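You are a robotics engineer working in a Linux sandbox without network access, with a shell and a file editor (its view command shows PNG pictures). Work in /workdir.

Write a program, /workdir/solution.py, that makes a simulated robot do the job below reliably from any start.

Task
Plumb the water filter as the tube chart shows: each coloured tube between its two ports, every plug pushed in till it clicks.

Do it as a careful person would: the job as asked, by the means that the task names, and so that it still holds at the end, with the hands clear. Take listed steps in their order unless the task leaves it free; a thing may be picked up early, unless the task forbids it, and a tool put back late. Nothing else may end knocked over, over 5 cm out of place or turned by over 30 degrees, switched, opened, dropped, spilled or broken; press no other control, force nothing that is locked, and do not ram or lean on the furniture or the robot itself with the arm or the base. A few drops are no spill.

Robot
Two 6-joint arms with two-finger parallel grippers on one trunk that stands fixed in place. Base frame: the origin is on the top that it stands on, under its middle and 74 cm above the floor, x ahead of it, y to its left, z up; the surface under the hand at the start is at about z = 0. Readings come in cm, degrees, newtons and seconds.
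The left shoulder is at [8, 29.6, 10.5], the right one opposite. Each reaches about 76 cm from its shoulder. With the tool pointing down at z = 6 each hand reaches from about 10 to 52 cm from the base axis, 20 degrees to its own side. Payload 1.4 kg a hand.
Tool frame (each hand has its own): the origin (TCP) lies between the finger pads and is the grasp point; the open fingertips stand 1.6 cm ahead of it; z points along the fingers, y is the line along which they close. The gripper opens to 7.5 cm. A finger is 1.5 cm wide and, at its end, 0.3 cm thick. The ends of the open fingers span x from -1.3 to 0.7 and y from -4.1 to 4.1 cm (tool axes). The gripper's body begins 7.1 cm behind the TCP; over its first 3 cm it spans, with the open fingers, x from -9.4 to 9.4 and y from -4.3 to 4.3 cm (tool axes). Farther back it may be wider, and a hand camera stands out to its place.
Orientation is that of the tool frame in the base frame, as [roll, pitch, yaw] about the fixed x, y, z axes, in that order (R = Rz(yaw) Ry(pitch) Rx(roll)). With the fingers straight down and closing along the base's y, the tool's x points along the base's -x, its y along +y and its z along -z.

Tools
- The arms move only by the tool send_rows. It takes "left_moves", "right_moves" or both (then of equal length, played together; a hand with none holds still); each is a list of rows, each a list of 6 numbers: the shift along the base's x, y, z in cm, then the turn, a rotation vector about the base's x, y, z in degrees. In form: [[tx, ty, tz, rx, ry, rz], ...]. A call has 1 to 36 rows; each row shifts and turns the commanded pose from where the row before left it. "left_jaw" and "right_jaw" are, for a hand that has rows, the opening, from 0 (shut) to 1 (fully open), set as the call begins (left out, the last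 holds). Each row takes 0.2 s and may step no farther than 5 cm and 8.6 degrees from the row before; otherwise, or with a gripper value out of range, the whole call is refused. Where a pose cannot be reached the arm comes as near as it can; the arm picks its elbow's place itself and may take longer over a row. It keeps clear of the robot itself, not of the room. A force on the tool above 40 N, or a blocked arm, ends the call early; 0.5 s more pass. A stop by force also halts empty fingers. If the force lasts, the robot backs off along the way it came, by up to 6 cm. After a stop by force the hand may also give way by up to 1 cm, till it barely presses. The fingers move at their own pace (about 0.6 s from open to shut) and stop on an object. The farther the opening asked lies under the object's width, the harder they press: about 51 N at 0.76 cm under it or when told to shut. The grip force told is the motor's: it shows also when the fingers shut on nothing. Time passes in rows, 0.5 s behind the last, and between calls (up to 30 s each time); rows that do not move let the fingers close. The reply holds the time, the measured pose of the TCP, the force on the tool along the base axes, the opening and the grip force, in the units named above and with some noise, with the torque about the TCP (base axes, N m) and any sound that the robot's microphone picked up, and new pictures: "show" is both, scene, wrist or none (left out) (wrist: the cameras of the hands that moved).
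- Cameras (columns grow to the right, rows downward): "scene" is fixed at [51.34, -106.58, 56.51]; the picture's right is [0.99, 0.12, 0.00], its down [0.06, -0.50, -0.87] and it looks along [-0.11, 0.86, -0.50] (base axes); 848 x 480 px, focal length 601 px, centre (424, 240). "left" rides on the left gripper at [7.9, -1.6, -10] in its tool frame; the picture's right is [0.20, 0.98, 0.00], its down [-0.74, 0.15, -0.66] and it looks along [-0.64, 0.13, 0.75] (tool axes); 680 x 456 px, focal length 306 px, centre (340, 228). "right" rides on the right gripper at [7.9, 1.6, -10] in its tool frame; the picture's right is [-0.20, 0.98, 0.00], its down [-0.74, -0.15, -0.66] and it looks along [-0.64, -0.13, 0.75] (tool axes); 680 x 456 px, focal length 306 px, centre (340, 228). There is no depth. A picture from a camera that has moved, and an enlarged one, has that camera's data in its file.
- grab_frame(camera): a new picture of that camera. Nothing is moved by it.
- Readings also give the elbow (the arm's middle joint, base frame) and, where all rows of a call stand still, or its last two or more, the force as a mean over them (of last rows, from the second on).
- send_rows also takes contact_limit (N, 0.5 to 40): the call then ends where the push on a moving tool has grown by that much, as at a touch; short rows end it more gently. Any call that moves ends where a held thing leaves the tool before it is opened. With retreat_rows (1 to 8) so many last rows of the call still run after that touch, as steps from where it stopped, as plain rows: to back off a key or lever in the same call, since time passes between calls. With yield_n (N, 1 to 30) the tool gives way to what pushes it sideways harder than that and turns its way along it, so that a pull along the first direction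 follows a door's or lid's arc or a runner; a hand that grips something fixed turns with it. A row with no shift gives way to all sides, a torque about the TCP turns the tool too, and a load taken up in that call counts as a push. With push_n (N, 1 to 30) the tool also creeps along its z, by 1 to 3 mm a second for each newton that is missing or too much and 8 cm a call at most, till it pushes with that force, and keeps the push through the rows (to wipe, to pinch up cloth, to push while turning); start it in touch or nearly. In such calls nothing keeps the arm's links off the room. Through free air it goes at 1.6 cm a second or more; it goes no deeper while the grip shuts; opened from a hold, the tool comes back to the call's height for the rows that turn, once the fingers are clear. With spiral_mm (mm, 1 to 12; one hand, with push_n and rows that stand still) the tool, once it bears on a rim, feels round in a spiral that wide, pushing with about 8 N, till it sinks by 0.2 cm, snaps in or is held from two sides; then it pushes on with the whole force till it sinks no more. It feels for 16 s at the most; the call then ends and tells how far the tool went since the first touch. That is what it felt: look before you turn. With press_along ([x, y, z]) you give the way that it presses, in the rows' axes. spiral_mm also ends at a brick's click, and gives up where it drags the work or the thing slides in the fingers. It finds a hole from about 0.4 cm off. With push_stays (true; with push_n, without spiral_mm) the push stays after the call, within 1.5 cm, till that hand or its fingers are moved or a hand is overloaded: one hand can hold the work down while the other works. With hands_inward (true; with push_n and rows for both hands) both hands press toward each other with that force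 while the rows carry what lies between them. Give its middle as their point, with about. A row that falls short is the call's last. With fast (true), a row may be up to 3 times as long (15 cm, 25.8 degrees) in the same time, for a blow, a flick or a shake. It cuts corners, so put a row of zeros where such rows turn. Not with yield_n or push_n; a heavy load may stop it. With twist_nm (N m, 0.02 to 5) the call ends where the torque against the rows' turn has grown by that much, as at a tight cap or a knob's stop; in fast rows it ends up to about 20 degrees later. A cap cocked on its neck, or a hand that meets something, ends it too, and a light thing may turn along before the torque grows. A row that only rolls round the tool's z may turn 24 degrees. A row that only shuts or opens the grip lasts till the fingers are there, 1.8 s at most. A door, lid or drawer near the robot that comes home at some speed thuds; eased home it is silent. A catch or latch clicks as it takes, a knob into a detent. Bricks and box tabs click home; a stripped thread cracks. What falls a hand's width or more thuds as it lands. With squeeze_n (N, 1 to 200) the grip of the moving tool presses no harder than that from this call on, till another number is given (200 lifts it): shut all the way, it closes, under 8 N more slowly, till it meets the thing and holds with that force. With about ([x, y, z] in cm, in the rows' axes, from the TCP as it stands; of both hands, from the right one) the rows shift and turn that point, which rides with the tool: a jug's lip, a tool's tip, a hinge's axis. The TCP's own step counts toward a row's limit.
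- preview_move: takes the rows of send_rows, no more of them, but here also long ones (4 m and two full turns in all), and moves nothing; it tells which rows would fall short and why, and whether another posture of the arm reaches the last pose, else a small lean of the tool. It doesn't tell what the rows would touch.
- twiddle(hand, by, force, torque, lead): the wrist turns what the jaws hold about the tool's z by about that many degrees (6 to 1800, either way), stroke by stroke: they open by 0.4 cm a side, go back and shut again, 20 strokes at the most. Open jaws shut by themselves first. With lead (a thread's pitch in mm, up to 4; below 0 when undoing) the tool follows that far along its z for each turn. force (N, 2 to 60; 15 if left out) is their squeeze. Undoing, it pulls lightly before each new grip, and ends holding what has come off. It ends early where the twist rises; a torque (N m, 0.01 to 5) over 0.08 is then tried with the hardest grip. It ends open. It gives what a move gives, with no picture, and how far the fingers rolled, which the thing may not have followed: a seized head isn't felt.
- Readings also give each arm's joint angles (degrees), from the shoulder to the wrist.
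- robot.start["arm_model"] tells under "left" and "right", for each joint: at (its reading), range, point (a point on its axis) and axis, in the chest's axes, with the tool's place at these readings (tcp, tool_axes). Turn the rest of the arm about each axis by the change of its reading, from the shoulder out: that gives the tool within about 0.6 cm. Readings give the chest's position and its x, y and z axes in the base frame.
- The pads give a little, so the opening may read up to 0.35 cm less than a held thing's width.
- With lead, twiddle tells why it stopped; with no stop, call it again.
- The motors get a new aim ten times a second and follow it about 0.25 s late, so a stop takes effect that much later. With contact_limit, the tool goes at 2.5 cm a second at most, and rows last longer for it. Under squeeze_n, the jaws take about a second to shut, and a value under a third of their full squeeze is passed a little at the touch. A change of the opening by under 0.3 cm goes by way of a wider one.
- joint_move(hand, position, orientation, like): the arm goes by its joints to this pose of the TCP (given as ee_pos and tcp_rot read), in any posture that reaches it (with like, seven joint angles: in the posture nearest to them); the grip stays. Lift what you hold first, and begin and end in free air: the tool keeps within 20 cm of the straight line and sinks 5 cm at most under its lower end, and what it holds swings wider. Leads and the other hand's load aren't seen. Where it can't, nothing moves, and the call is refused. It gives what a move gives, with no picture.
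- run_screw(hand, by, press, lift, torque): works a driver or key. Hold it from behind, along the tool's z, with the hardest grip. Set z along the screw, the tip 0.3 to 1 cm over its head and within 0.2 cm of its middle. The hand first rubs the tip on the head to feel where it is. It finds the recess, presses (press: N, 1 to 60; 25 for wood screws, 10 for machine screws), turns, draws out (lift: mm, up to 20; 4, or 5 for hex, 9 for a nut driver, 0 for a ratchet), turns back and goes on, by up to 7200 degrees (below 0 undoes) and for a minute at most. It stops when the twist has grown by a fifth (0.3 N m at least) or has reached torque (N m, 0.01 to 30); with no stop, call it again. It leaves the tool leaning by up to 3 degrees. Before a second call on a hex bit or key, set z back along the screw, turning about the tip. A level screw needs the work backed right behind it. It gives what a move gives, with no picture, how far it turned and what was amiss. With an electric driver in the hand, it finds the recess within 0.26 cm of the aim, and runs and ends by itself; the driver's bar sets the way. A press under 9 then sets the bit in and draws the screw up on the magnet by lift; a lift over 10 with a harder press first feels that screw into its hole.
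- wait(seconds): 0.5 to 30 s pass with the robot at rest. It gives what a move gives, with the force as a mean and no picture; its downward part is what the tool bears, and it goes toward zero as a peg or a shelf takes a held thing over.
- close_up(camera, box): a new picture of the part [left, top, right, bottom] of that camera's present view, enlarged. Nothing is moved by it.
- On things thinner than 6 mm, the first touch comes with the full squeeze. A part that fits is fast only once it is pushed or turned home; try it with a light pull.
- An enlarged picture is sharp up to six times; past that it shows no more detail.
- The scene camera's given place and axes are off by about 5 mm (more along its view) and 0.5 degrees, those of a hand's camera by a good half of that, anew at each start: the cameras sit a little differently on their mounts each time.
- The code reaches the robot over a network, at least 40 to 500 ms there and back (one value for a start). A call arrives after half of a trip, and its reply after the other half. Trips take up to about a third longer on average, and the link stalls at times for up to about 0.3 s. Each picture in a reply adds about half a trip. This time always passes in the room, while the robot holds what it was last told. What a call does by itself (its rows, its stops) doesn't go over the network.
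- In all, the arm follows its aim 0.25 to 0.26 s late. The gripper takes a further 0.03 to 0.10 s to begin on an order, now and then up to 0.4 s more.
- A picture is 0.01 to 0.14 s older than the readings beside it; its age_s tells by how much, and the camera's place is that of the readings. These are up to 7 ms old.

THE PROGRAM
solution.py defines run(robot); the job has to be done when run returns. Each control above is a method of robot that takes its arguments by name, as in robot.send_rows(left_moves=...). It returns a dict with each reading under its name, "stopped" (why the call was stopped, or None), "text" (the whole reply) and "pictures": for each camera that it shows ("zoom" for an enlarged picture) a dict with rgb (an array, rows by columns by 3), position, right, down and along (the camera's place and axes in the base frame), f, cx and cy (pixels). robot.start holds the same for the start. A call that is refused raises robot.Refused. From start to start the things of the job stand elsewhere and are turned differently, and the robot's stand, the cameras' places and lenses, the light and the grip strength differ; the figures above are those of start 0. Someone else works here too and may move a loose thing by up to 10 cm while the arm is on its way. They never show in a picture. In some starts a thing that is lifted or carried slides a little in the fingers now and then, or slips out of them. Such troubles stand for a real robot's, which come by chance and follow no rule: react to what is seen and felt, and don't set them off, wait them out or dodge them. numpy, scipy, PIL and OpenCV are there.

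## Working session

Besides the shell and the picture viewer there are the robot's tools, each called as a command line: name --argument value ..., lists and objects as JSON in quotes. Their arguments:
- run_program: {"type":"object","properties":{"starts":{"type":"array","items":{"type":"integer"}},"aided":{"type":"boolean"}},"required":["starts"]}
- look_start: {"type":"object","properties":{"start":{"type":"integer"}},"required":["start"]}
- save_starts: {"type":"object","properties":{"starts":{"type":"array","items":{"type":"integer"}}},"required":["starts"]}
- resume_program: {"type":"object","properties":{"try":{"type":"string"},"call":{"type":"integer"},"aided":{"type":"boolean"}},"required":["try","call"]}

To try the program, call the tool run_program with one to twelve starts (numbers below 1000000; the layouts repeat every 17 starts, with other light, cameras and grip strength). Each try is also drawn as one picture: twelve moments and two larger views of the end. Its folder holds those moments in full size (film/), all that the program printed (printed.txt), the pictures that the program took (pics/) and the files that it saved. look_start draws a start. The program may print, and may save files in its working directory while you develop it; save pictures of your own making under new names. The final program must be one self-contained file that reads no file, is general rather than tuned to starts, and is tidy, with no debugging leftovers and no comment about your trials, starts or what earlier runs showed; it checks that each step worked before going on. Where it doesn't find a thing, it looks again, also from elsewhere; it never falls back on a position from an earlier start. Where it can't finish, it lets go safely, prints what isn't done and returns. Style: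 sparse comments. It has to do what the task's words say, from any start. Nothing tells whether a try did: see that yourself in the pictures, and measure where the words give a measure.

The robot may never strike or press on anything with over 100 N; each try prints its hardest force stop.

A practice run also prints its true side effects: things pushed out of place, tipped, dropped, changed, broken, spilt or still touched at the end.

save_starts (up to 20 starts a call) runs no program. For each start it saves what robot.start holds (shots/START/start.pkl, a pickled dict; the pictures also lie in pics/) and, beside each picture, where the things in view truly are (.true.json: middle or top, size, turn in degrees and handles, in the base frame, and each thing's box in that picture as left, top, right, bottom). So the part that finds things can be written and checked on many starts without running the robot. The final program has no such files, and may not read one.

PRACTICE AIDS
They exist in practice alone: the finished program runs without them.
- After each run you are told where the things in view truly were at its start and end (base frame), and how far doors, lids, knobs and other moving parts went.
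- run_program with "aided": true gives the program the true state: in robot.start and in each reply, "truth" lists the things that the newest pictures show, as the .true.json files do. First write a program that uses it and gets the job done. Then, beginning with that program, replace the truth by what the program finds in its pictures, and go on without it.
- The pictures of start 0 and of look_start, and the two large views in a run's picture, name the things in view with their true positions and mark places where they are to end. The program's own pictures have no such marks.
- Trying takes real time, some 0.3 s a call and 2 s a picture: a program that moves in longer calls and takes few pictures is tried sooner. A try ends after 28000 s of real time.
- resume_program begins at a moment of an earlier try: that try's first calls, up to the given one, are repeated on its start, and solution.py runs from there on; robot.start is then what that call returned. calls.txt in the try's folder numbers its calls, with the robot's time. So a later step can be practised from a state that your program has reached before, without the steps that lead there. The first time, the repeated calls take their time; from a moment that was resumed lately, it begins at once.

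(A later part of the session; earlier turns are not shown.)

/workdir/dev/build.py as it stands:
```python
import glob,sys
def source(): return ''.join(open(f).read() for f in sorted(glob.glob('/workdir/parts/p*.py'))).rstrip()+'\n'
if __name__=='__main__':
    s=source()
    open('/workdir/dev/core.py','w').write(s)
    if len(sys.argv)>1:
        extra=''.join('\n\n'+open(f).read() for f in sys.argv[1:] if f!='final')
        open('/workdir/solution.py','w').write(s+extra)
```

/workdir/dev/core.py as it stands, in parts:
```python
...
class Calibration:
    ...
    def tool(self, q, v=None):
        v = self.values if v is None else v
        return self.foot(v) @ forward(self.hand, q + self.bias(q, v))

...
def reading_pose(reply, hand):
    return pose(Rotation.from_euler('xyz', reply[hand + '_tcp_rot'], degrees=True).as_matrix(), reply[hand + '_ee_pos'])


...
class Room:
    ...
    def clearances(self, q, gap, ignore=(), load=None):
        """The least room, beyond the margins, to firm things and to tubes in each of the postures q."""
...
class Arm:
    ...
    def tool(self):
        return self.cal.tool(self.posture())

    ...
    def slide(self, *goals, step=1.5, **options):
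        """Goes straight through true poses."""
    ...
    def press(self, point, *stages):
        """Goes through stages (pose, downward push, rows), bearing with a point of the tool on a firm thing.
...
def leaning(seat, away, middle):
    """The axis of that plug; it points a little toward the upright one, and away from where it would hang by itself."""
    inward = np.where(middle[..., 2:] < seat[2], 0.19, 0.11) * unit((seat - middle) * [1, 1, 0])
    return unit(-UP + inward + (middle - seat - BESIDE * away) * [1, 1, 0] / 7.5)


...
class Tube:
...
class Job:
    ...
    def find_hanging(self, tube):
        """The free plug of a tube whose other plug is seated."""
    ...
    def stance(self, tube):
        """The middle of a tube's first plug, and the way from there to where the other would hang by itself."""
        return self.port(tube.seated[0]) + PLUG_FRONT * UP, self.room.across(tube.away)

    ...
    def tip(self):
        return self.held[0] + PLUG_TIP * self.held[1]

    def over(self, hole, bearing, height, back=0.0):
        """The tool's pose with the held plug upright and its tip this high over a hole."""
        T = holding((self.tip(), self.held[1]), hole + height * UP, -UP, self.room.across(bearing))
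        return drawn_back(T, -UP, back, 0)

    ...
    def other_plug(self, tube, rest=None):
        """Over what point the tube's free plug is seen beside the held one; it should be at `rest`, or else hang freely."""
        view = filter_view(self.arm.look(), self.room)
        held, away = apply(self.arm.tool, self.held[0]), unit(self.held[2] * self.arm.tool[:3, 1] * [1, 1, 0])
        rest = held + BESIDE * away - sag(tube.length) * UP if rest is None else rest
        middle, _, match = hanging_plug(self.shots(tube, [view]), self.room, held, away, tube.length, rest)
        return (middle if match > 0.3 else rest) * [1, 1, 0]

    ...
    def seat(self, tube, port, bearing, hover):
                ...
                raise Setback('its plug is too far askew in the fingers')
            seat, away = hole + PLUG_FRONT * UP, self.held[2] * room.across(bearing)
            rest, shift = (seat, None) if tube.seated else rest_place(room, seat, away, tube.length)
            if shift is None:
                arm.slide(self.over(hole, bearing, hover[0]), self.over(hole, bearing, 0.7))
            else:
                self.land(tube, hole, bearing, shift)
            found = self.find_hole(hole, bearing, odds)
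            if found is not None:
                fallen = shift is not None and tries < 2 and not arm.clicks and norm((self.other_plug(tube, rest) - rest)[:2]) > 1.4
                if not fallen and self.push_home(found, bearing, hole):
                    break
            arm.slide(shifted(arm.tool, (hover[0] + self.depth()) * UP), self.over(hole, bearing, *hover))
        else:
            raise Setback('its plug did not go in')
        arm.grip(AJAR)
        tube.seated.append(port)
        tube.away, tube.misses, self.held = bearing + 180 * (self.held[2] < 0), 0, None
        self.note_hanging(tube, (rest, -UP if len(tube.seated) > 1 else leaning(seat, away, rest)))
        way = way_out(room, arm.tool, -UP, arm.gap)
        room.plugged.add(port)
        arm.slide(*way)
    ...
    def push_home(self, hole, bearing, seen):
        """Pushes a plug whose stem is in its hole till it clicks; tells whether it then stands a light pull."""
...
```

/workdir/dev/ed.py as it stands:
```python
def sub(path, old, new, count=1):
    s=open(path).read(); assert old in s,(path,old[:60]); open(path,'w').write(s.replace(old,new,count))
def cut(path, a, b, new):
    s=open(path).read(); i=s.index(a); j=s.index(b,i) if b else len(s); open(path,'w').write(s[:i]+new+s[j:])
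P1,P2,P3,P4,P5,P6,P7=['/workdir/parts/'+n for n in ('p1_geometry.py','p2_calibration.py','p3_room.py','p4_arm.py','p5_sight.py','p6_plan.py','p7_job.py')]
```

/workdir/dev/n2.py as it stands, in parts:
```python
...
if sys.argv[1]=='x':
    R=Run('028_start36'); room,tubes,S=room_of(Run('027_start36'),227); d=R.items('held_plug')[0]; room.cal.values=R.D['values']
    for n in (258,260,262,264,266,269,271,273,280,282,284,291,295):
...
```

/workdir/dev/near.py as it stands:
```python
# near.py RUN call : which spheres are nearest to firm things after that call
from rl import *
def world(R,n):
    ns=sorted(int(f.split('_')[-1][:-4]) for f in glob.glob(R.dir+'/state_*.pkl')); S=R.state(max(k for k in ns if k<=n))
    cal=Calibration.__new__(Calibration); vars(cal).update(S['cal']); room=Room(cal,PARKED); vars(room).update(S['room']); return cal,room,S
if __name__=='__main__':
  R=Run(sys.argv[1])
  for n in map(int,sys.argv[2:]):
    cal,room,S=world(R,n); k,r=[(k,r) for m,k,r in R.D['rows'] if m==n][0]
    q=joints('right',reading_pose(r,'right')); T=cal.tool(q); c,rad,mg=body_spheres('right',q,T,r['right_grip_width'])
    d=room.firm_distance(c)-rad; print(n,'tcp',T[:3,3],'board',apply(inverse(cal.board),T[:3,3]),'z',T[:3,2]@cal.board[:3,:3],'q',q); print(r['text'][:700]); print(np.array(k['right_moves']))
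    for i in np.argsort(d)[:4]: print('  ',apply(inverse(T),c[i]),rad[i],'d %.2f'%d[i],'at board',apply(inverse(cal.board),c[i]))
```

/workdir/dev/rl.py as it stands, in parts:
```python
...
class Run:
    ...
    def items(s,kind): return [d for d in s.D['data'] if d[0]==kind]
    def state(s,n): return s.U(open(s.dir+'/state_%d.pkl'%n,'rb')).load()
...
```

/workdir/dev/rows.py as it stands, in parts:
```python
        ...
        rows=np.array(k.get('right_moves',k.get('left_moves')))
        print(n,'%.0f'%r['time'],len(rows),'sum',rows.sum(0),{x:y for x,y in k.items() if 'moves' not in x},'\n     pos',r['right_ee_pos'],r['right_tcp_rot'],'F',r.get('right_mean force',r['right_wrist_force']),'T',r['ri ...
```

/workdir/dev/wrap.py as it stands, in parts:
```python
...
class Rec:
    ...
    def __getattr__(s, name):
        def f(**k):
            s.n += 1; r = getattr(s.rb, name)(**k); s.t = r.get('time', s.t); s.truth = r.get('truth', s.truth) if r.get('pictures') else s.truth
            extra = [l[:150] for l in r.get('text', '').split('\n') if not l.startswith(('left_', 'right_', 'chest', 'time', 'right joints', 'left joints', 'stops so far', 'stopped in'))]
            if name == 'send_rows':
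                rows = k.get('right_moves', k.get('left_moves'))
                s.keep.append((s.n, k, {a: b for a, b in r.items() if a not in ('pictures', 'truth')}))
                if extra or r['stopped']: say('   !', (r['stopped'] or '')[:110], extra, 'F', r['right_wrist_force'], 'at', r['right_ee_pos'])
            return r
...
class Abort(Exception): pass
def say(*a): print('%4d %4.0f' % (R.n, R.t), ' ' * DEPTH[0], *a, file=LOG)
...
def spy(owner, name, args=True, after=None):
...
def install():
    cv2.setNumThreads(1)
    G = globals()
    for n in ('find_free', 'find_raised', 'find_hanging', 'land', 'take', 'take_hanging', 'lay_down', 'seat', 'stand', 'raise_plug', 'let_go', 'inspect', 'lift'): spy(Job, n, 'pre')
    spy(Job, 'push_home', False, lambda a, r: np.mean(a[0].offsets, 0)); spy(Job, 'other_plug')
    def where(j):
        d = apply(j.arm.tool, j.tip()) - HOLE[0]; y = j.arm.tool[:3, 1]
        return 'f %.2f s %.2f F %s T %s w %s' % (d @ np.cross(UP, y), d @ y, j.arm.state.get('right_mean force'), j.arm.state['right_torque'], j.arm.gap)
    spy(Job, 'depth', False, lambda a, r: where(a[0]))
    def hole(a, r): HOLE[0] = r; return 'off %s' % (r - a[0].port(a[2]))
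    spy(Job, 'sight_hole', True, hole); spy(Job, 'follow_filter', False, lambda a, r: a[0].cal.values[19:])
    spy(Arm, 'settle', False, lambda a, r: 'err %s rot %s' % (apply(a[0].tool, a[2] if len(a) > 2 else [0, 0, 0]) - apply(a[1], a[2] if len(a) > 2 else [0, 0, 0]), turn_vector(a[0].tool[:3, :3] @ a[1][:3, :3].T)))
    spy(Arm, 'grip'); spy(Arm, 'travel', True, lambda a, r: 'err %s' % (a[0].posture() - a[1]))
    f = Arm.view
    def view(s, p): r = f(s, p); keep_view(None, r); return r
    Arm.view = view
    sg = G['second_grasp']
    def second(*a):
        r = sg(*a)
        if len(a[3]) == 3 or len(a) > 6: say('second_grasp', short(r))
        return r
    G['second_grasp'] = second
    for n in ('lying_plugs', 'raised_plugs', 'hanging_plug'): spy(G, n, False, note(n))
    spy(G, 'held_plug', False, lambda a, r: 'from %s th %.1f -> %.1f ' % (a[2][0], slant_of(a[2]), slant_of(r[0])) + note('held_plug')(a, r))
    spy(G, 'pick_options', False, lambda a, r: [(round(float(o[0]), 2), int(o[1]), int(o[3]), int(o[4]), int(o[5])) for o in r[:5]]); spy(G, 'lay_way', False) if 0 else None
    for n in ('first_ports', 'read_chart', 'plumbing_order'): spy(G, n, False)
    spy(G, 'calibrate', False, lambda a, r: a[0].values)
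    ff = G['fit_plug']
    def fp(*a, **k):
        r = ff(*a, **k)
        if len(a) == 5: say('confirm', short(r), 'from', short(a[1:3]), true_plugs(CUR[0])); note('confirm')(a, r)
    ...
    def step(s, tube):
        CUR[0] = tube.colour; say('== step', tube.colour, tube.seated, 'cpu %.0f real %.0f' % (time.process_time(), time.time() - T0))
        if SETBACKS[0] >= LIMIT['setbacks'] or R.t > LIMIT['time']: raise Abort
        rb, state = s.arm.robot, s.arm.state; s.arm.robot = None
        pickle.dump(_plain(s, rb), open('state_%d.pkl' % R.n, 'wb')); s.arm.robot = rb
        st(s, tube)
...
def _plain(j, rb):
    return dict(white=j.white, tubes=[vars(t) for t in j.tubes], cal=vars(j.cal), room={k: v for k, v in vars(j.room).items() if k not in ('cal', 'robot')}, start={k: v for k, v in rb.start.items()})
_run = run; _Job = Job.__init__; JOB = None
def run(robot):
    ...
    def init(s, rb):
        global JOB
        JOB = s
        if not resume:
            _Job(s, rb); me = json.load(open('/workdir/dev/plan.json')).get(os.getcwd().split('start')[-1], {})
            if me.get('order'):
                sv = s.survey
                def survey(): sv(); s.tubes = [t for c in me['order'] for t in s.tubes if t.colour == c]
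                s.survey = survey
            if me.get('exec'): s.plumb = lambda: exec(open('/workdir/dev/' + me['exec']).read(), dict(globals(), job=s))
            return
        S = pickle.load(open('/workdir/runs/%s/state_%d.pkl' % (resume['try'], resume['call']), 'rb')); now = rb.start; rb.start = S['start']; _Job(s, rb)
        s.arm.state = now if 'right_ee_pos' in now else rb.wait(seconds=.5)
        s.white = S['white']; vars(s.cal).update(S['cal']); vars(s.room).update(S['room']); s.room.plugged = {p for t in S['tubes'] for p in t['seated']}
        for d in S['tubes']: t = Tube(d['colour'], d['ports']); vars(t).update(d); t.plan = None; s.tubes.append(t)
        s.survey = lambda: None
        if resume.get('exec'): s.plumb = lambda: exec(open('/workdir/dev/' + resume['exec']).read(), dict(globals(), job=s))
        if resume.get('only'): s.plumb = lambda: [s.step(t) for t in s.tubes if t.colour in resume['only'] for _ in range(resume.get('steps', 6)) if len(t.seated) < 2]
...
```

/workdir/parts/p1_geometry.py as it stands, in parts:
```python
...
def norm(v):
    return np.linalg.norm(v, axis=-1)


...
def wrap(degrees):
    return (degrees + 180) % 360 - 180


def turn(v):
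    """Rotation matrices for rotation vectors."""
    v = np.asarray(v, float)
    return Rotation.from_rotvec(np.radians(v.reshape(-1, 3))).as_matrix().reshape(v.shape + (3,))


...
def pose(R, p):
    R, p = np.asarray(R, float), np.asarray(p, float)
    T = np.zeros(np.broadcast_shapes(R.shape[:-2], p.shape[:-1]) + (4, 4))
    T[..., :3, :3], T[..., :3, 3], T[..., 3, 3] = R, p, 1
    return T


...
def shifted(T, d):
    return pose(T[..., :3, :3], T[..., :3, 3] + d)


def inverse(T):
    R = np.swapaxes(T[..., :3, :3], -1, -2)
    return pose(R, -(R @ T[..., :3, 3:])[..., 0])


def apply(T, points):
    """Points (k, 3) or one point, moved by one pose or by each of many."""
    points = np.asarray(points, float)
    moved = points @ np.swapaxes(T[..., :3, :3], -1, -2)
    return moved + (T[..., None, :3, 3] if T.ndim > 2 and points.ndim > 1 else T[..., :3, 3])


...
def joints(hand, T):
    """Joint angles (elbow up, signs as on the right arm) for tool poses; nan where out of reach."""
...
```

```bash
cd /workdir/dev; export OMP_NUM_THREADS=1 OPENBLAS_NUM_THREADS=1; python3 - <<'E'
from ed import *
cut(P7,"            if found is not None:\n                fallen","            arm.slide(shifted(arm.tool, (hover[0]","""            if found is not None:
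                if shift is not None and tries < 2 and not arm.clicks and norm((self.other_plug(tube, rest) - rest)[:2]) > 1.4:
                    arm.press(self.tip(), (self.over(found, bearing, 0.7), 0, 4))
                elif self.push_home(found, bearing, hole):
                    break
""")
sub('/workdir/dev/wrap.py',"    spy(Job, 'depth', False, lambda a, r: where(a[0]))","""    dp = Job.depth
    def depth(s):
        r = dp(s)
        if r > -0.55: say('< depth = %.2f' % r, where(s))
        return r
    Job.depth = depth""")
sub('/workdir/dev/wrap.py',"s.white = S['white'];","s.white = S['white']; s.offsets = S.get('offsets', s.offsets);")
sub('/workdir/dev/wrap.py',"return dict(white=j.white,","return dict(white=j.white, offsets=j.offsets,")
E
python3 build.py; cat > fake.py <<'E'
from near import *
class Fake:
    def __init__(s,start): s.start=start; s.T=None; s.gap=3; s.obj=1.3; s.log=[]
    def reply(s):
        return {'right_ee_pos':s.T[:3,3],'right_tcp_rot':Rotation.from_matrix(s.T[:3,:3]).as_euler('xyz',degrees=True),'right_grip_width':s.gap,'right_wrist_force':[0,0,0],'right_torque':[0,0,0],'text':'heard: snap','stopped':None}
    def send_rows(s,right_moves,right_jaw=None,**k):
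        for r in right_moves: s.T=pose(turn(r[3:])@s.T[:3,:3],s.T[:3,3]+r[:3]); s.log.append(s.T)
        if right_jaw is not None: s.gap=max(right_jaw*7.5,s.obj)
        return s.reply()
    def pic(s):
        p=dict(s.start['pictures']['right']); C=s.T@s.job.cal.given_mount; p.update(position=C[:3,3],right=C[:3,0],down=C[:3,1],along=C[:3,2]); return p
    def grab_frame(s,camera): return {'pictures':{'right':s.pic()}}
    def close_up(s,camera,box): return {'pictures':{'zoom':s.pic()}}
def job_at(R,n):
    S=R.state(n); rb=Fake(S['start']); j=Job(rb); rb.job=j; j.white=S['white']; vars(j.cal).update(S['cal']); vars(j.room).update(S['room'])
    for d in S['tubes']: t=Tube(d['colour'],d['ports']); L=t.length; vars(t).update(d); t.length=L; t.plan=None; j.tubes.append(t)
    r=[r for m,k,r in R.D['rows'] if m<=n and 'right_moves' in k][-1]; rb.T=reading_pose(r,'right'); j.arm.state=rb.reply()
    j.confirm=lambda t,p,*a:p[:2]; j.follow_filter=lambda v:True
    return j,rb
if __name__=='__main__':
    R=Run('027_start36'); j,rb=job_at(R,227); t=[t for t in j.tubes if t.colour=='green'][0]; t.misses=1
    pl=[d for d in R.items('lying_plugs') if d[1]>227][0][5]; j.find_free=lambda t:pl
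    ph=j.push_home; j.push_home=lambda *a:ph(*a) or True
    B=inverse(j.cal.board)
    def show(n):
        for T in rb.log[-n:]: print(apply(B,j.cal.tool(joints('right',T))[:3,3]),j.room.clearances(joints('right',T),3))
    j.step(t); print(t.seated,t.away,apply(B,t.rest),j.offsets); show(60)
    try: print(j.find_hanging(t))
    except Setback as e: print(e)
    seat,away=j.stance(t); m=apply(j.cal.board,[5.3,-7.6,4.95]); j.find_hanging=lambda t:(m,leaning(seat,away,m),.6); rb.obj=.5; j.step(t); print(t.stands,apply(B,t.rest)); show(30)
    m=t.rest; rb.obj=1.3; fh=j.find_hole; j.find_hole=lambda *a:None; t.misses=2; j.step(t); print(t.seated,apply(B,t.rest),apply(B,m)); j.find_hole=fh; j.step(t); print(t.seated)
E
python3 fake.py 2>&1 | tail -110 | awk 'NR%2==1 || !/^\[ /'
```

```text
[np.int64(8)] 510.0 [ 4.69 -9.94  8.5 ] [array([-0.04,  0.  ])]
[  4.58 -14.01  14.05] [[4.75 2.35]]
[  5.38 -13.77  13.93] [[4.33 2.  ]]
[  6.96 -13.29  13.68] [[3.8  1.67]]
[  7.75 -13.05  12.74] [[2.66 0.86]]
[  7.75 -13.05  12.74] [[2.66 0.86]]
[  7.75 -13.05  12.74] [[2.66 0.86]]
[  7.75 -13.05  12.74] [[2.66 0.86]]
[  7.75 -13.05  12.74] [[2.66 0.86]]
[  7.75 -13.05  11.9 ] [[1.91 0.84]]
[  7.75 -13.05  11.07] [[1.24 0.82]]
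[  7.84 -12.67  10.67] [[0.86 0.59]]
[  8.01 -11.91  10.72] [[0.84 0.37]]
[  8.09 -11.53  10.75] [[0.94 0.4 ]]
[  8.06 -11.59  10.55] [[0.82 0.43]]
[  8.06 -11.59  10.55] [[0.82 0.43]]
[  8.06 -11.59   9.92] [[0.65 0.49]]
[  8.06 -11.59   9.6 ] [[0.65 0.51]]
[  6.92 -12.28   6.58] [[-0.42  0.19]]
[  6.92 -12.28   6.58] [[-0.42  0.19]]
[  7.74 -11.79   8.25] [[0.49 0.46]]
[  8.45 -11.34  10.01] [[0.51 0.17]]
[  8.76 -11.13  10.91] [[ 0.69 -0.1 ]]
[  8.43 -11.36   9.72] [[0.51 0.21]]
[  8.06 -11.59   8.55] [[0.65 0.6 ]]
[  8.06 -11.59   8.55] [[0.65 0.6 ]]
[  8.06 -11.59   8.55] [[0.65 0.6 ]]
[  7.66 -12.28   8.57] [[0.8  0.74]]
[  7.06 -13.32   8.67] [[1.52 0.88]]
[  6.06 -15.06   9.05] [[1.73 2.23]]
[  6.06 -15.06   9.05] [[1.73 2.23]]
its second plug is not to be seen
1 [ 4.69 -9.94  8.5 ]
[ 4.26 -7.87  9.69] [[ 0.21 -0.19]]
[ 4.26 -7.87  9.69] [[ 0.21 -0.19]]
[ 4.26 -7.87 11.01] [[ 1.11 -0.01]]
[ 4.26 -7.87 13.66] [[ 3.29 -0.15]]
[ 4.05 -8.85 14.8 ] [[ 4.84 -0.43]]
[ 3.84 -9.84 14.61] [[ 4.99 -0.4 ]]
[ 3.84 -9.84 13.76] [[ 4.22 -0.13]]
[ 3.84 -9.84 13.76] [[ 4.22 -0.13]]
[ 3.84 -9.84 12.86] [[3.45 0.52]]
[ 3.84 -9.84 12.86] [[3.45 0.52]]
[ 3.84 -9.84 12.86] [[3.45 0.52]]
[  3.57 -10.58  13.  ] [[3.65 0.74]]
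[  3.18 -11.7   13.28] [[4.1  1.43]]
[  2.53 -13.57  13.95] [[5.43 3.21]]
[  2.53 -13.57  13.95] [[5.43 3.21]]
green tube: its plug did not go in
[np.int64(8)] [ 4.69 -9.94  8.5 ] [ 4.69 -9.94  8.5 ]
[np.int64(8), np.int64(3)]
```

```bash
cd /workdir/dev; python3 build.py wrap.py; ls resume.json; cat plan.json
```

```text
{}
ls: cannot access 'resume.json': No such file or directory
```

run_program --starts '[51,52,55,57,58,59,60,61,62,65,66,67]' --aided true

```text
start 51: the program ran to its end; ended at 1954 s after 665 calls; force stops 0; side effects: none; picture: runs/031_start51/film.png
truly, at the start (base frame, cm): red tube middle [57.6, -50.6, 0.4]; red tube plug middle [50.1, -45.1, 0.8], turned 41.0 degrees; red tube plug middle [54.3, -41.9, 0.8], turned -147.0 degrees; orange tube middle [17.2, 17.8, 0.4]; orange tube plug middle [20.6, 8.3, 0.8], turned -156.0 degrees; orange tube plug middle [24.8, 11.3, 0.8], turned 46.0 degrees; yellow tube middle [48.8, -55.0, 0.4]; yellow tube plug middle [40.8, -48.8, 0.8], turned 42.0 degrees; yellow tube plug middle [44.9, -45.7, 0.8], turned -147.0 degrees; blue tube middle [8.1, 1.9, 0.5]; blue tube plug middle [12.5, -4.0, 0.8], turned -127.0 degrees; blue tube plug middle [15.3, 0.4, 0.8], turned 61.0 degrees; black tube middle [70.3, -37.0, 0.4]; black tube plug middle [60.6, -33.7, 0.8], turned 61.0 degrees; black tube plug middle [63.5, -29.4, 0.8], turned -128.0 degrees; tube chart middle [50.1, -3.6, 13.3], turned -52.0 degrees
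truly, at the end (base frame, cm): red tube middle [20.9, -13.9, 15.2]; red tube plug middle [13.5, -15.7, 6.9], turned -2.0 degrees; red tube plug middle [27.7, -11.3, 6.9], turned -37.0 degrees; orange tube middle [24.2, -19.8, 15.7]; orange tube plug middle [32.6, -16.4, 6.9], turned 142.0 degrees; orange tube plug middle [15.5, -22.9, 6.9], turned 133.0 degrees; yellow tube middle [29.0, -25.0, 15.7]; yellow tube plug middle [20.3, -28.0, 6.9], turned -55.0 degrees; yellow tube plug middle [37.3, -21.5, 6.9], turned -53.0 degrees; green tube middle [-11.8, -12.8, 0.4]; blue tube middle [35.3, -40.5, 13.7]; blue tube plug middle [38.7, -40.3, 6.9], turned 110.0 degrees; blue tube plug middle [31.9, -40.3, 6.9], turned 101.0 degrees; black tube middle [38.5, -35.1, 15.8]; black tube plug middle [29.3, -37.5, 6.9], turned -64.0 degrees; black tube plug middle [47.4, -32.1, 6.9], turned -68.0 degrees
green tube: no free way
green tube: no free way
green tube: no free way
green tube: no free way
green tube: no free way
green tube: no free way
orange tube: no free way
orange tube: no free way
orange tube: no free way
orange tube: no free way
green tube: no free way
green tube: no free way
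aborted
time 1954 calls 665 cpu 732 real 4170 mem 231

start 52: the program ran to its end; ended at 1002 s after 485 calls; force stops 0; side effects: none; picture: runs/031_start52/film.png
truly, at the start (base frame, cm): red tube middle [36.5, -65.4, 0.4]; red tube plug middle [36.1, -56.1, 0.8], turned -10.0 degrees; red tube plug middle [41.2, -57.4, 0.8], turned 162.0 degrees; orange tube middle [49.8, 8.9, 0.4]; orange tube plug middle [48.7, -1.1, 0.8], turned 179.0 degrees; orange tube plug middle [53.9, -0.3, 0.8], turned 20.0 degrees; yellow tube middle [14.9, -55.6, 0.4]; yellow tube plug middle [12.7, -45.7, 0.8], turned 2.0 degrees; yellow tube plug middle [17.9, -46.0, 0.8], turned 173.0 degrees; green tube middle [27.5, 10.5, 0.4]; green tube plug middle [25.0, 0.6, 0.8], turned 175.0 degrees; green tube plug middle [30.2, 0.6, 0.8], turned 7.0 degrees; blue tube middle [37.5, 10.2, 0.5]; blue tube plug middle [33.7, 4.0, 0.8], turned 166.0 degrees; blue tube plug middle [38.8, 3.0, 0.8], turned -6.0 degrees; black tube middle [47.5, -66.6, 0.4]
truly, at the end (base frame, cm): red tube middle [41.1, -13.5, 15.3]; red tube plug middle [47.0, -18.0, 6.9], turned 80.0 degrees; red tube plug middle [34.9, -9.4, 6.9], turned 87.0 degrees; orange tube middle [38.2, -19.9, 15.8]; orange tube plug middle [30.4, -15.4, 6.9], turned -100.0 degrees; orange tube plug middle [45.9, -24.9, 6.9], turned -108.0 degrees; yellow tube middle [37.2, -26.8, 15.7]; yellow tube plug middle [44.8, -31.8, 6.9], turned 66.0 degrees; yellow tube plug middle [29.3, -22.3, 6.9], turned 70.0 degrees; green tube middle [36.0, -34.1, 15.8]; green tube plug middle [28.1, -29.2, 6.9], turned -130.0 degrees; green tube plug middle [43.5, -39.7, 6.9], turned -129.0 degrees; blue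 tube middle [28.7, -41.5, 13.7]; blue tube plug middle [26.5, -38.9, 6.9], turned -165.0 degrees; blue tube plug middle [30.6, -44.3, 6.9], turned -149.0 degrees; black tube middle [35.1, -40.4, 15.8]
All tubes are plugged in.
time 1002 calls 485 cpu 188 real 2467 mem 228

start 55: the program ran to its end; ended at 1038 s after 425 calls; force stops 0; side effects: none; picture: runs/031_start55/film.png
truly, at the start (base frame, cm): red tube middle [37.4, -65.8, 0.4]; red tube plug middle [33.8, -57.2, 0.8], turned 10.0 degrees; red tube plug middle [39.0, -56.6, 0.8], turned -178.0 degrees; orange tube middle [47.0, 11.6, 0.4]; orange tube plug middle [46.1, 1.6, 0.8], turned 180.0 degrees; orange tube plug middle [51.2, 2.5, 0.8], turned 21.0 degrees; yellow tube middle [19.6, -54.6, 0.4]; yellow tube plug middle [15.1, -45.6, 0.8], turned 16.0 degrees; yellow tube plug middle [20.2, -44.5, 0.8], turned -173.0 degrees; green tube middle [16.1, 5.1, 0.4]; green tube plug middle [15.9, -5.1, 0.8], turned -171.0 degrees; green tube plug middle [21.0, -3.8, 0.8], turned 20.0 degrees; blue tube middle [34.2, 8.2, 0.5]; blue tube plug middle [33.8, 0.9, 0.8], turned -167.0 degrees; blue tube plug middle [38.8, 2.5, 0.8], turned 21.0 degrees; black tube middle [49.6, -66.0, 0.4]
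truly, at the end (base frame, cm): red tube middle [40.1, -12.5, 15.3]; red tube plug middle [46.8, -15.8, 6.9], turned 81.0 degrees; red tube plug middle [33.3, -9.6, 6.9], turned 97.0 degrees; orange tube middle [38.6, -19.2, 15.8]; orange tube plug middle [29.9, -16.3, 6.9], turned -98.0 degrees; orange tube plug middle [47.0, -22.8, 6.9], turned -101.0 degrees; yellow tube middle [38.7, -26.5, 15.7]; yellow tube plug middle [47.1, -29.8, 6.9], turned 74.0 degrees; yellow tube plug middle [30.1, -23.3, 6.9], turned 72.0 degrees; green tube middle [38.9, -33.7, 15.8]; green tube plug middle [30.3, -30.3, 6.9], turned -117.0 degrees; green tube plug middle [47.3, -37.8, 6.9], turned -115.0 degrees; blue tube middle [33.2, -42.3, 13.7]; blue tube plug middle [30.5, -40.2, 6.9], turned -134.0 degrees; blue tube plug middle [35.6, -44.7, 6.9], turned -136.0 degrees; black tube middle [39.2, -40.0, 15.8]
All tubes are plugged in.
time 1037 calls 425 cpu 197 real 2355 mem 232

start 57: the program ran to its end; ended at 1550 s after 664 calls; force stops 1, the hardest at 55 N; side effects: filter unit is still touched; green tube is still touched; blue tube is still touched; picture: runs/031_start57/film.png
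truly, at the start (base frame, cm): red tube middle [63.7, -44.1, 0.4]; red tube plug middle [57.8, -36.9, 0.8], turned 27.0 degrees; red tube plug middle [62.5, -34.9, 0.8], turned -161.0 degrees; orange tube middle [19.0, 16.0, 0.4]; orange tube plug middle [29.0, 14.9, 0.8], turned 80.0 degrees; yellow tube middle [57.5, -49.3, 0.4]; yellow tube plug middle [49.5, -43.2, 0.8], turned 42.0 degrees; yellow tube plug middle [53.6, -40.0, 0.8], turned -147.0 degrees; green tube middle [9.6, 2.0, 0.6]; green tube plug middle [4.9, -7.0, 0.7], turned 168.0 degrees; green tube plug middle [9.4, -8.1, 0.7], turned 165.0 degrees; blue tube middle [13.3, 2.4, 0.8]; blue tube plug middle [20.0, -0.7, 0.8], turned 60.0 degrees; blue tube plug middle [20.2, 4.7, 0.8], turned 90.0 degrees; black tube middle [74.6, -31.2, 0.4]; black tube plug middle [67.7, -23.6, 0.8], turned 32.0 degrees
truly, at the end (base frame, cm): red tube middle [31.6, 2.6, 15.2]; red tube plug middle [24.6, 5.6, 6.9], turned -53.0 degrees; red tube plug middle [38.5, 0.2, 6.9], turned -68.0 degrees; orange tube middle [30.4, -4.4, 15.7]; orange tube plug middle [39.1, -6.7, 6.9], turned 106.0 degrees; orange tube plug middle [21.7, -1.2, 6.9], turned 123.0 degrees; yellow tube middle [31.0, -11.3, 15.7]; yellow tube plug middle [22.3, -8.2, 6.9], turned -72.0 degrees; yellow tube plug middle [39.7, -13.7, 6.9], turned -76.0 degrees; green tube middle [30.3, -19.9, 8.3]; green tube plug middle [40.4, -21.7, 7.1], turned 84.0 degrees; green tube plug middle [24.3, -19.7, 1.9], turned 117.0 degrees; blue tube middle [27.1, -29.9, 6.8]; blue tube plug middle [29.1, -29.5, 7.1], turned 6.0 degrees; blue tube plug middle [27.0, -31.4, 7.3], turned -15.0 degrees; black tube middle [17.0, -22.9, 1.3]
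black tube: its plug is too far askew in the fingers
black tube: its plug is too far askew in the fingers
black tube: its plug is not where it was
black tube: it hangs out of reach
black tube: its plug is not where it was
black tube: the fingers missed its plug
black tube: a plug has come out
orange tube: the hand was stopped
black tube: the fingers missed its plug
black tube: the fingers missed its plug
black tube: the fingers missed its plug
black tube: the fingers missed its plug
black tube: the fingers closed behind its plug
aborted
time 1550 calls 664 cpu 295 real 3553 mem 240

start 58: the program ran to its end; ended at 1008 s after 461 calls; force stops 0; side effects: none; picture: runs/031_start58/film.png
truly, at the start (base frame, cm): red tube middle [66.7, -41.0, 0.4]; red tube plug middle [58.7, -36.1, 0.8], turned 46.0 degrees; red tube plug middle [62.6, -32.6, 0.8], turned -142.0 degrees; orange tube middle [21.3, 21.0, 0.4]; orange tube plug middle [27.0, 12.6, 0.8], turned -141.0 degrees; orange tube plug middle [30.4, 16.5, 0.8], turned 60.0 degrees; yellow tube middle [61.2, -48.3, 0.4]; yellow tube plug middle [51.6, -45.1, 0.8], turned 61.0 degrees; yellow tube plug middle [54.5, -40.7, 0.8], turned -128.0 degrees; green tube middle [4.8, 9.8, 0.4]; green tube plug middle [8.6, 0.3, 0.8], turned -149.0 degrees; black tube middle [75.0, -34.0, 0.4]; black tube plug middle [67.7, -26.8, 0.8], turned 36.0 degrees; black tube plug middle [72.1, -24.2, 0.8], turned -154.0 degrees; water filter unit middle [35.5, -17.7, 3.0], turned -38.0 degrees; tube chart middle [58.5, 5.0, 13.3], turned -43.0 degrees
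truly, at the end (base frame, cm): red tube middle [25.6, -7.8, 15.2]; red tube plug middle [18.6, -10.9, 6.9], turned 3.0 degrees; red tube plug middle [32.0, -4.3, 6.9], turned -19.0 degrees; orange tube middle [29.9, -13.4, 15.7]; orange tube plug middle [37.5, -8.6, 6.9], turned 151.0 degrees; orange tube plug middle [21.7, -17.7, 6.9], turned 162.0 degrees; yellow tube middle [35.4, -17.7, 15.7]; yellow tube plug middle [27.2, -22.0, 6.9], turned -36.0 degrees; yellow tube plug middle [43.0, -12.8, 6.9], turned -38.0 degrees; green tube middle [41.2, -22.3, 15.9]; green tube plug middle [49.4, -17.7, 7.0], turned 132.0 degrees; green tube plug middle [32.8, -26.2, 6.9], turned 133.0 degrees; blue tube middle [44.0, -31.5, 13.7]; blue tube plug middle [40.6, -32.3, 6.9], turned -124.0 degrees; blue tube plug middle [47.3, -31.3, 6.9], turned -113.0 degrees; black tube middle [46.3, -26.1, 15.8]
red tube: the fingers missed its plug
All tubes are plugged in.
time 1008 calls 461 cpu 195 real 2320 mem 227

start 59: the program ran to its end; ended at 1019 s after 421 calls; force stops 0; side effects: none; picture: runs/031_start59/film.png
truly, at the start (base frame, cm): red tube middle [40.2, -66.8, 0.4]; red tube plug middle [34.9, -59.2, 0.8], turned 22.0 degrees; red tube plug middle [39.8, -57.6, 0.8], turned -166.0 degrees; orange tube middle [48.2, 7.4, 0.4]; orange tube plug middle [44.4, -1.9, 0.8], turned 163.0 degrees; orange tube plug middle [49.6, -2.5, 0.8], turned 4.0 degrees; yellow tube middle [15.4, -61.5, 0.4]; yellow tube plug middle [16.8, -51.5, 0.8], turned -19.0 degrees; yellow tube plug middle [21.6, -53.5, 0.8], turned 152.0 degrees; green tube middle [13.9, -4.3, 0.4]; blue tube middle [40.4, 7.1, 0.5]; blue tube plug middle [39.4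, -0.1, 0.8], turned -25.0 degrees; black tube middle [54.2, -66.1, 0.4]; black tube plug middle [49.1, -57.2, 0.8], turned 20.0 degrees; black tube plug middle [54.1, -55.8, 0.8], turned -169.0 degrees; water filter unit middle [37.8, -28.5, 3.0], turned -91.0 degrees
truly, at the end (base frame, cm): red tube middle [39.9, -14.0, 15.3]; red tube plug middle [46.4, -17.6, 6.9], turned 81.0 degrees; red tube plug middle [33.2, -10.8, 6.9], turned 99.0 degrees; orange tube middle [38.0, -20.7, 15.8]; orange tube plug middle [29.6, -17.4, 6.9], turned -101.0 degrees; orange tube plug middle [46.3, -24.6, 6.9], turned -108.0 degrees; yellow tube middle [37.9, -27.7, 15.7]; yellow tube plug middle [46.2, -31.6, 6.9], turned 71.0 degrees; yellow tube plug middle [29.5, -24.4, 6.9], turned 80.0 degrees; green tube middle [37.8, -35.2, 15.8]; green tube plug middle [29.3, -31.4, 6.9], turned -131.0 degrees; green tube plug middle [46.1, -39.6, 6.9], turned -130.0 degrees; blue tube middle [31.8, -43.5, 13.7]; blue tube plug middle [29.1, -41.3, 6.9], turned -151.0 degrees; blue tube plug middle [34.0, -46.0, 6.9], turned -151.0 degrees; black tube middle [37.8, -41.6, 15.8]
All tubes are plugged in.
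time 1018 calls 421 cpu 193 real 2395 mem 227

start 60: the program ran to its end; ended at 1100 s after 529 calls; force stops 0; side effects: none; picture: runs/031_start60/film.png
truly, at the start (base frame, cm): red tube middle [67.9, -39.8, 1.0]; red tube plug middle [58.9, -37.4, 0.8], turned -101.0 degrees; red tube plug middle [61.0, -33.8, 0.7], turned -115.0 degrees; orange tube middle [29.5, 25.4, 0.4]; orange tube plug middle [30.2, 15.4, 0.8], turned -171.0 degrees; orange tube plug middle [35.1, 17.1, 0.8], turned 30.0 degrees; yellow tube middle [55.6, -53.0, 0.4]; yellow tube plug middle [51.1, -43.9, 0.8], turned 16.0 degrees; yellow tube plug middle [56.2, -42.9, 0.8], turned -173.0 degrees; green tube middle [10.1, 8.4, 0.4]; green tube plug middle [10.5, -1.8, 0.8], turned -169.0 degrees; blue tube middle [20.5, 13.8, 0.5]; black tube middle [72.5, -36.6, 0.6]; black tube plug middle [65.9, -29.0, 0.8], turned -124.0 degrees; black tube plug middle [69.5, -26.8, 0.7], turned -149.0 degrees; water filter unit middle [35.7, -17.0, 3.0], turned -42.0 degrees
truly, at the end (base frame, cm): red tube middle [26.5, -6.5, 15.2]; red tube plug middle [19.3, -9.0, 6.9], turned 6.0 degrees; red tube plug middle [33.1, -3.4, 6.9], turned -23.0 degrees; orange tube middle [30.4, -12.4, 15.7]; orange tube plug middle [38.4, -8.1, 6.9], turned 146.0 degrees; orange tube plug middle [21.9, -16.0, 6.9], turned 163.0 degrees; yellow tube middle [35.6, -17.0, 15.7]; yellow tube plug middle [27.2, -20.7, 6.9], turned -32.0 degrees; yellow tube plug middle [43.6, -12.7, 6.9], turned -43.0 degrees; green tube middle [41.2, -21.9, 15.8]; green tube plug middle [49.6, -18.0, 6.9], turned 127.0 degrees; green tube plug middle [32.4, -25.3, 6.9], turned 124.0 degrees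; blue tube middle [43.2, -31.9, 13.7]; blue tube plug middle [46.5, -31.3, 6.9], turned 117.0 degrees; blue tube plug middle [39.8, -32.0, 6.9], turned 116.0 degrees; black tube middle [45.9, -26.2, 15.8]
black tube: the hand was stopped
orange tube: its plug did not go in
All tubes are plugged in.
time 1100 calls 529 cpu 217 real 2786 mem 235

start 61: the program ran to its end; ended at 1321 s after 565 calls; force stops 0; side effects: none; picture: runs/031_start61/film.png
truly, at the start (base frame, cm): red tube middle [39.7, -66.7, 0.4]; red tube plug middle [34.5, -58.9, 0.8], turned 21.0 degrees; red tube plug middle [39.5, -57.4, 0.8], turned -167.0 degrees; orange tube middle [44.9, 12.6, 0.4]; orange tube plug middle [49.5, 3.6, 0.8], turned 24.0 degrees; yellow tube middle [21.2, -58.7, 0.4]; yellow tube plug middle [15.2, -50.6, 0.8], turned 26.0 degrees; yellow tube plug middle [20.0, -48.7, 0.8], turned -163.0 degrees; green tube middle [26.0, 13.5, 0.6]; green tube plug middle [26.0, 3.2, 0.8], turned -166.0 degrees; green tube plug middle [30.8, 4.6, 0.8], turned -113.0 degrees; blue tube middle [31.7, 4.7, 0.5]; blue tube plug middle [30.6, -2.5, 0.8], turned -170.0 degrees; black tube middle [47.8, -67.3, 0.4]; black tube plug middle [44.6, -57.5, 0.8], turned 8.0 degrees; black tube plug middle [49.8, -57.2, 0.8], turned 179.0 degrees
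truly, at the end (base frame, cm): red tube middle [38.8, -14.0, 15.3]; red tube plug middle [45.5, -17.1, 6.9], turned 83.0 degrees; red tube plug middle [31.9, -11.3, 6.9], turned 97.0 degrees; orange tube middle [37.4, -20.8, 15.8]; orange tube plug middle [28.7, -18.1, 6.9], turned -79.0 degrees; orange tube plug middle [45.9, -24.2, 6.9], turned -80.0 degrees; yellow tube middle [37.7, -27.7, 15.7]; yellow tube plug middle [46.2, -31.1, 6.9], turned 85.0 degrees; yellow tube plug middle [29.1, -25.0, 6.9], turned 84.0 degrees; green tube middle [37.9, -35.9, 15.8]; green tube plug middle [46.6, -39.1, 6.9], turned 56.0 degrees; green tube plug middle [29.4, -32.0, 6.9], turned 58.0 degrees; blue tube middle [32.7, -44.0, 13.7]; blue tube plug middle [29.8, -41.9, 6.9], turned -158.0 degrees; blue tube plug middle [35.0, -46.3, 6.9], turned -155.0 degrees; black tube middle [38.5, -41.6, 15.8]
orange tube: the arm was stopped on its way
orange tube: it lies out of reach
green tube: it slipped from the fingers
All tubes are plugged in.
time 1320 calls 565 cpu 255 real 2988 mem 236

start 62: the program ran to its end; ended at 1083 s after 428 calls; force stops 0; side effects: none; picture: runs/031_start62/film.png
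truly, at the start (base frame, cm): red tube middle [64.6, -44.1, 0.4]; red tube plug middle [55.7, -41.4, 0.8], turned 61.0 degrees; red tube plug middle [58.6, -37.1, 0.8], turned -128.0 degrees; orange tube middle [26.2, 21.8, 0.4]; orange tube plug middle [29.1, 12.1, 0.8], turned -159.0 degrees; orange tube plug middle [33.5, 14.8, 0.8], turned 42.0 degrees; yellow tube middle [42.2, -50.8, 0.4]; yellow tube plug middle [32.1, -51.3, 0.8], turned 82.0 degrees; yellow tube plug middle [33.2, -46.2, 0.8], turned -107.0 degrees; green tube middle [6.4, 4.0, 0.4]; green tube plug middle [7.4, -6.2, 0.8], turned -165.0 degrees; green tube plug middle [12.3, -4.3, 0.8], turned 27.0 degrees; blue tube middle [11.8, 11.4, 0.5]; blue tube plug middle [13.8, 4.4, 0.8], turned -147.0 degrees; blue tube plug middle [18.0, 7.5, 0.8], turned 41.0 degrees; black tube middle [72.2, -33.4, 0.4]
truly, at the end (base frame, cm): red tube middle [28.4, -3.9, 15.2]; red tube plug middle [21.0, -6.1, 6.9], turned 13.0 degrees; red tube plug middle [35.1, -1.0, 6.9], turned -24.0 degrees; orange tube middle [32.0, -9.9, 15.7]; orange tube plug middle [40.1, -5.9, 6.9], turned 148.0 degrees; orange tube plug middle [23.3, -13.2, 6.9], turned 165.0 degrees; yellow tube middle [37.0, -14.7, 15.7]; yellow tube plug middle [28.4, -18.1, 6.9], turned -36.0 degrees; yellow tube plug middle [45.1, -10.8, 6.9], turned -35.0 degrees; green tube middle [42.4, -19.9, 15.8]; green tube plug middle [50.9, -16.3, 6.9], turned 132.0 degrees; green tube plug middle [33.4, -22.9, 6.9], turned 131.0 degrees; blue tube middle [43.9, -29.9, 13.7]; blue tube plug middle [47.3, -29.5, 6.9], turned 113.0 degrees; blue tube plug middle [40.5, -29.9, 6.9], turned 112.0 degrees; black tube middle [46.9, -24.4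, 15.8]
All tubes are plugged in.
time 1082 calls 428 cpu 193 real 2483 mem 229

start 65: the program ran to its end; ended at 1049 s after 509 calls; force stops 0; side effects: none; picture: runs/031_start65/film.png
truly, at the start (base frame, cm): red tube middle [36.3, -66.6, 0.4]; red tube plug middle [33.5, -57.7, 0.8], turned 6.0 degrees; red tube plug middle [38.7, -57.6, 0.8], turned 177.0 degrees; orange tube middle [51.8, 9.5, 0.4]; orange tube plug middle [46.6, 0.9, 0.8], turned 154.0 degrees; orange tube plug middle [51.6, -0.5, 0.8], turned -5.0 degrees; yellow tube middle [22.5, -64.1, 0.4]; yellow tube plug middle [17.3, -55.5, 0.8], turned 21.0 degrees; yellow tube plug middle [22.4, -54.0, 0.8], turned -169.0 degrees; green tube middle [21.2, 12.3, 0.4]; green tube plug middle [22.6, 2.2, 0.8], turned -163.0 degrees; green tube plug middle [27.4, 4.2, 0.8], turned 29.0 degrees; blue tube middle [37.2, 7.3, 0.5]; blue tube plug middle [37.4, 0.0, 0.8], turned -162.0 degrees; blue tube plug middle [42.2, 2.0, 0.8], turned 26.0 degrees; black tube middle [44.7, -67.0, 0.4]
truly, at the end (base frame, cm): red tube middle [35.9, -12.7, 15.3]; red tube plug middle [42.1, -16.8, 6.9], turned 82.0 degrees; red tube plug middle [29.5, -8.8, 6.9], turned 85.0 degrees; orange tube middle [33.4, -19.1, 15.8]; orange tube plug middle [25.3, -15.0, 6.9], turned -99.0 degrees; orange tube plug middle [41.3, -23.7, 6.9], turned -106.0 degrees; yellow tube middle [32.5, -26.1, 15.7]; yellow tube plug middle [40.5, -30.7, 6.9], turned 75.0 degrees; yellow tube plug middle [24.5, -21.9, 6.9], turned 95.0 degrees; green tube middle [31.8, -33.5, 15.8]; green tube plug middle [23.8, -28.9, 6.9], turned -115.0 degrees; green tube plug middle [39.7, -38.7, 6.9],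 turned -125.0 degrees; blue tube middle [25.0, -41.2, 13.7]; blue tube plug middle [22.6, -38.7, 6.9], turned -166.0 degrees; blue tube plug middle [27.0, -43.9, 6.9], turned -165.0 degrees; black tube middle [31.3, -39.7, 15.8]
green tube: its port is not to be seen
blue tube: its port is not to be seen
All tubes are plugged in.
time 1049 calls 509 cpu 219 real 2462 mem 229

start 66: the program ran to its end; ended at 974 s after 441 calls; force stops 0; side effects: none; picture: runs/031_start66/film.png
truly, at the start (base frame, cm): red tube middle [36.7, -67.0, 0.4]; red tube plug middle [33.5, -58.3, 0.8], turned 8.0 degrees; red tube plug middle [38.7, -57.9, 0.8], turned 179.0 degrees; orange tube middle [53.9, 9.9, 0.4]; orange tube plug middle [50.4, 0.5, 0.8], turned 164.0 degrees; orange tube plug middle [55.5, -0.1, 0.8], turned 5.0 degrees; yellow tube middle [13.3, -51.9, 0.4]; yellow tube plug middle [15.5, -42.0, 0.8], turned -23.0 degrees; yellow tube plug middle [20.1, -44.5, 0.8], turned 148.0 degrees; green tube middle [19.4, 8.4, 0.4]; green tube plug middle [19.7, -1.9, 0.8], turned -169.0 degrees; green tube plug middle [24.7, -0.4, 0.8], turned 23.0 degrees; blue tube middle [35.1, 4.9, 0.5]; blue tube plug middle [36.6, -2.3, 0.8], turned -151.0 degrees; blue tube plug middle [41.0, 0.5, 0.8], turned 37.0 degrees; black tube middle [49.9, -66.3, 0.4]
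truly, at the end (base frame, cm): red tube middle [39.8, -14.5, 15.3]; red tube plug middle [33.0, -11.5, 6.9], turned 99.0 degrees; orange tube middle [38.2, -21.2, 15.8]; orange tube plug middle [29.6, -18.2, 6.9], turned -108.0 degrees; orange tube plug middle [46.6, -24.8, 6.9], turned -108.0 degrees; yellow tube middle [38.4, -28.2, 15.7]; yellow tube plug middle [46.8, -31.8, 6.9], turned 57.0 degrees; yellow tube plug middle [29.8, -25.2, 6.9], turned 62.0 degrees; green tube middle [38.5, -35.7, 15.8]; green tube plug middle [29.9, -32.2, 6.9], turned -129.0 degrees; green tube plug middle [46.9, -39.8, 6.9], turned -128.0 degrees; blue tube middle [32.8, -44.2, 13.7]; blue tube plug middle [30.0, -42.1, 6.9], turned -150.0 degrees; blue tube plug middle [35.1, -46.7, 6.9], turned -144.0 degrees; black tube middle [38.7, -42.1, 15.8]; black tube plug middle [47.1, -46.4, 6.9], turned 42.0 degrees
All tubes are plugged in.
time 974 calls 441 cpu 194 real 2301 mem 228

start 67: the program ran to its end; ended at 2152 s after 878 calls; force stops 3, the hardest at 43 N; side effects: black tube is still touched; picture: runs/031_start67/film.png
truly, at the start (base frame, cm): red tube middle [34.3, -63.3, 0.4]; red tube plug middle [35.6, -54.0, 0.8], turned -20.0 degrees; red tube plug middle [40.3, -56.2, 0.8], turned 152.0 degrees; orange tube middle [46.9, 10.8, 0.4]; orange tube plug middle [46.3, 0.8, 0.8], turned -179.0 degrees; orange tube plug middle [51.4, 1.8, 0.8], turned 22.0 degrees; yellow tube middle [21.7, -65.0, 0.4]; yellow tube plug middle [17.2, -55.9, 0.8], turned 16.0 degrees; yellow tube plug middle [22.3, -54.9, 0.8], turned -173.0 degrees; green tube middle [27.0, 13.0, 0.4]; green tube plug middle [23.5, 3.4, 0.8], turned 169.0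 degrees; green tube plug middle [28.6, 3.0, 0.8], turned 1.0 degrees; blue tube middle [40.7, 7.2, 0.5]; blue tube plug middle [37.1, 0.8, 0.8], turned 168.0 degrees; blue tube plug middle [42.3, 0.1, 0.8], turned -4.0 degrees; black tube middle [50.4, -66.2, 0.4]
truly, at the end (base frame, cm): red tube middle [34.6, -16.4, 15.3]; red tube plug middle [40.2, -21.5, 6.9], turned 65.0 degrees; red tube plug middle [28.8, -11.9, 6.9], turned 68.0 degrees; orange tube middle [31.3, -22.6, 15.8]; orange tube plug middle [23.8, -17.5, 6.9], turned -120.0 degrees; orange tube plug middle [38.5, -28.3, 6.9], turned -119.0 degrees; yellow tube middle [32.6, -28.7, 13.9]; yellow tube plug middle [36.8, -35.1, 6.9], turned 53.0 degrees; green tube middle [29.0, -36.2, 15.5]; green tube plug middle [20.4, -31.1, 7.0], turned -134.0 degrees; green tube plug middle [34.9, -42.8, 7.2], turned -116.0 degrees; blue tube middle [24.3, -57.2, 0.5]; blue tube plug middle [31.0, -60.3, 0.8], turned -94.0 degrees; blue tube plug middle [31.3, -54.8, 0.8], turned -99.0 degrees; black tube middle [6.3, -25.8, 3.7]; black tube plug middle [15.8, -23.7, 3.6], turned -79.0 degrees
black tube: its port is not to be seen
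black tube: it hangs out of reach
black tube: its plug is not where it was
black tube: the fingers missed its plug
black tube: it hangs out of reach
black tube: it hangs out of reach
blue tube: its port is not to be seen
blue tube: the hand was stopped at a port
blue tube: its plug did not go in
blue tube: the hand was stopped at a port
blue tube: its plug did not go in
blue tube: its plug did not go in
aborted
time 2151 calls 878 cpu 495 real 6179 mem 243
```

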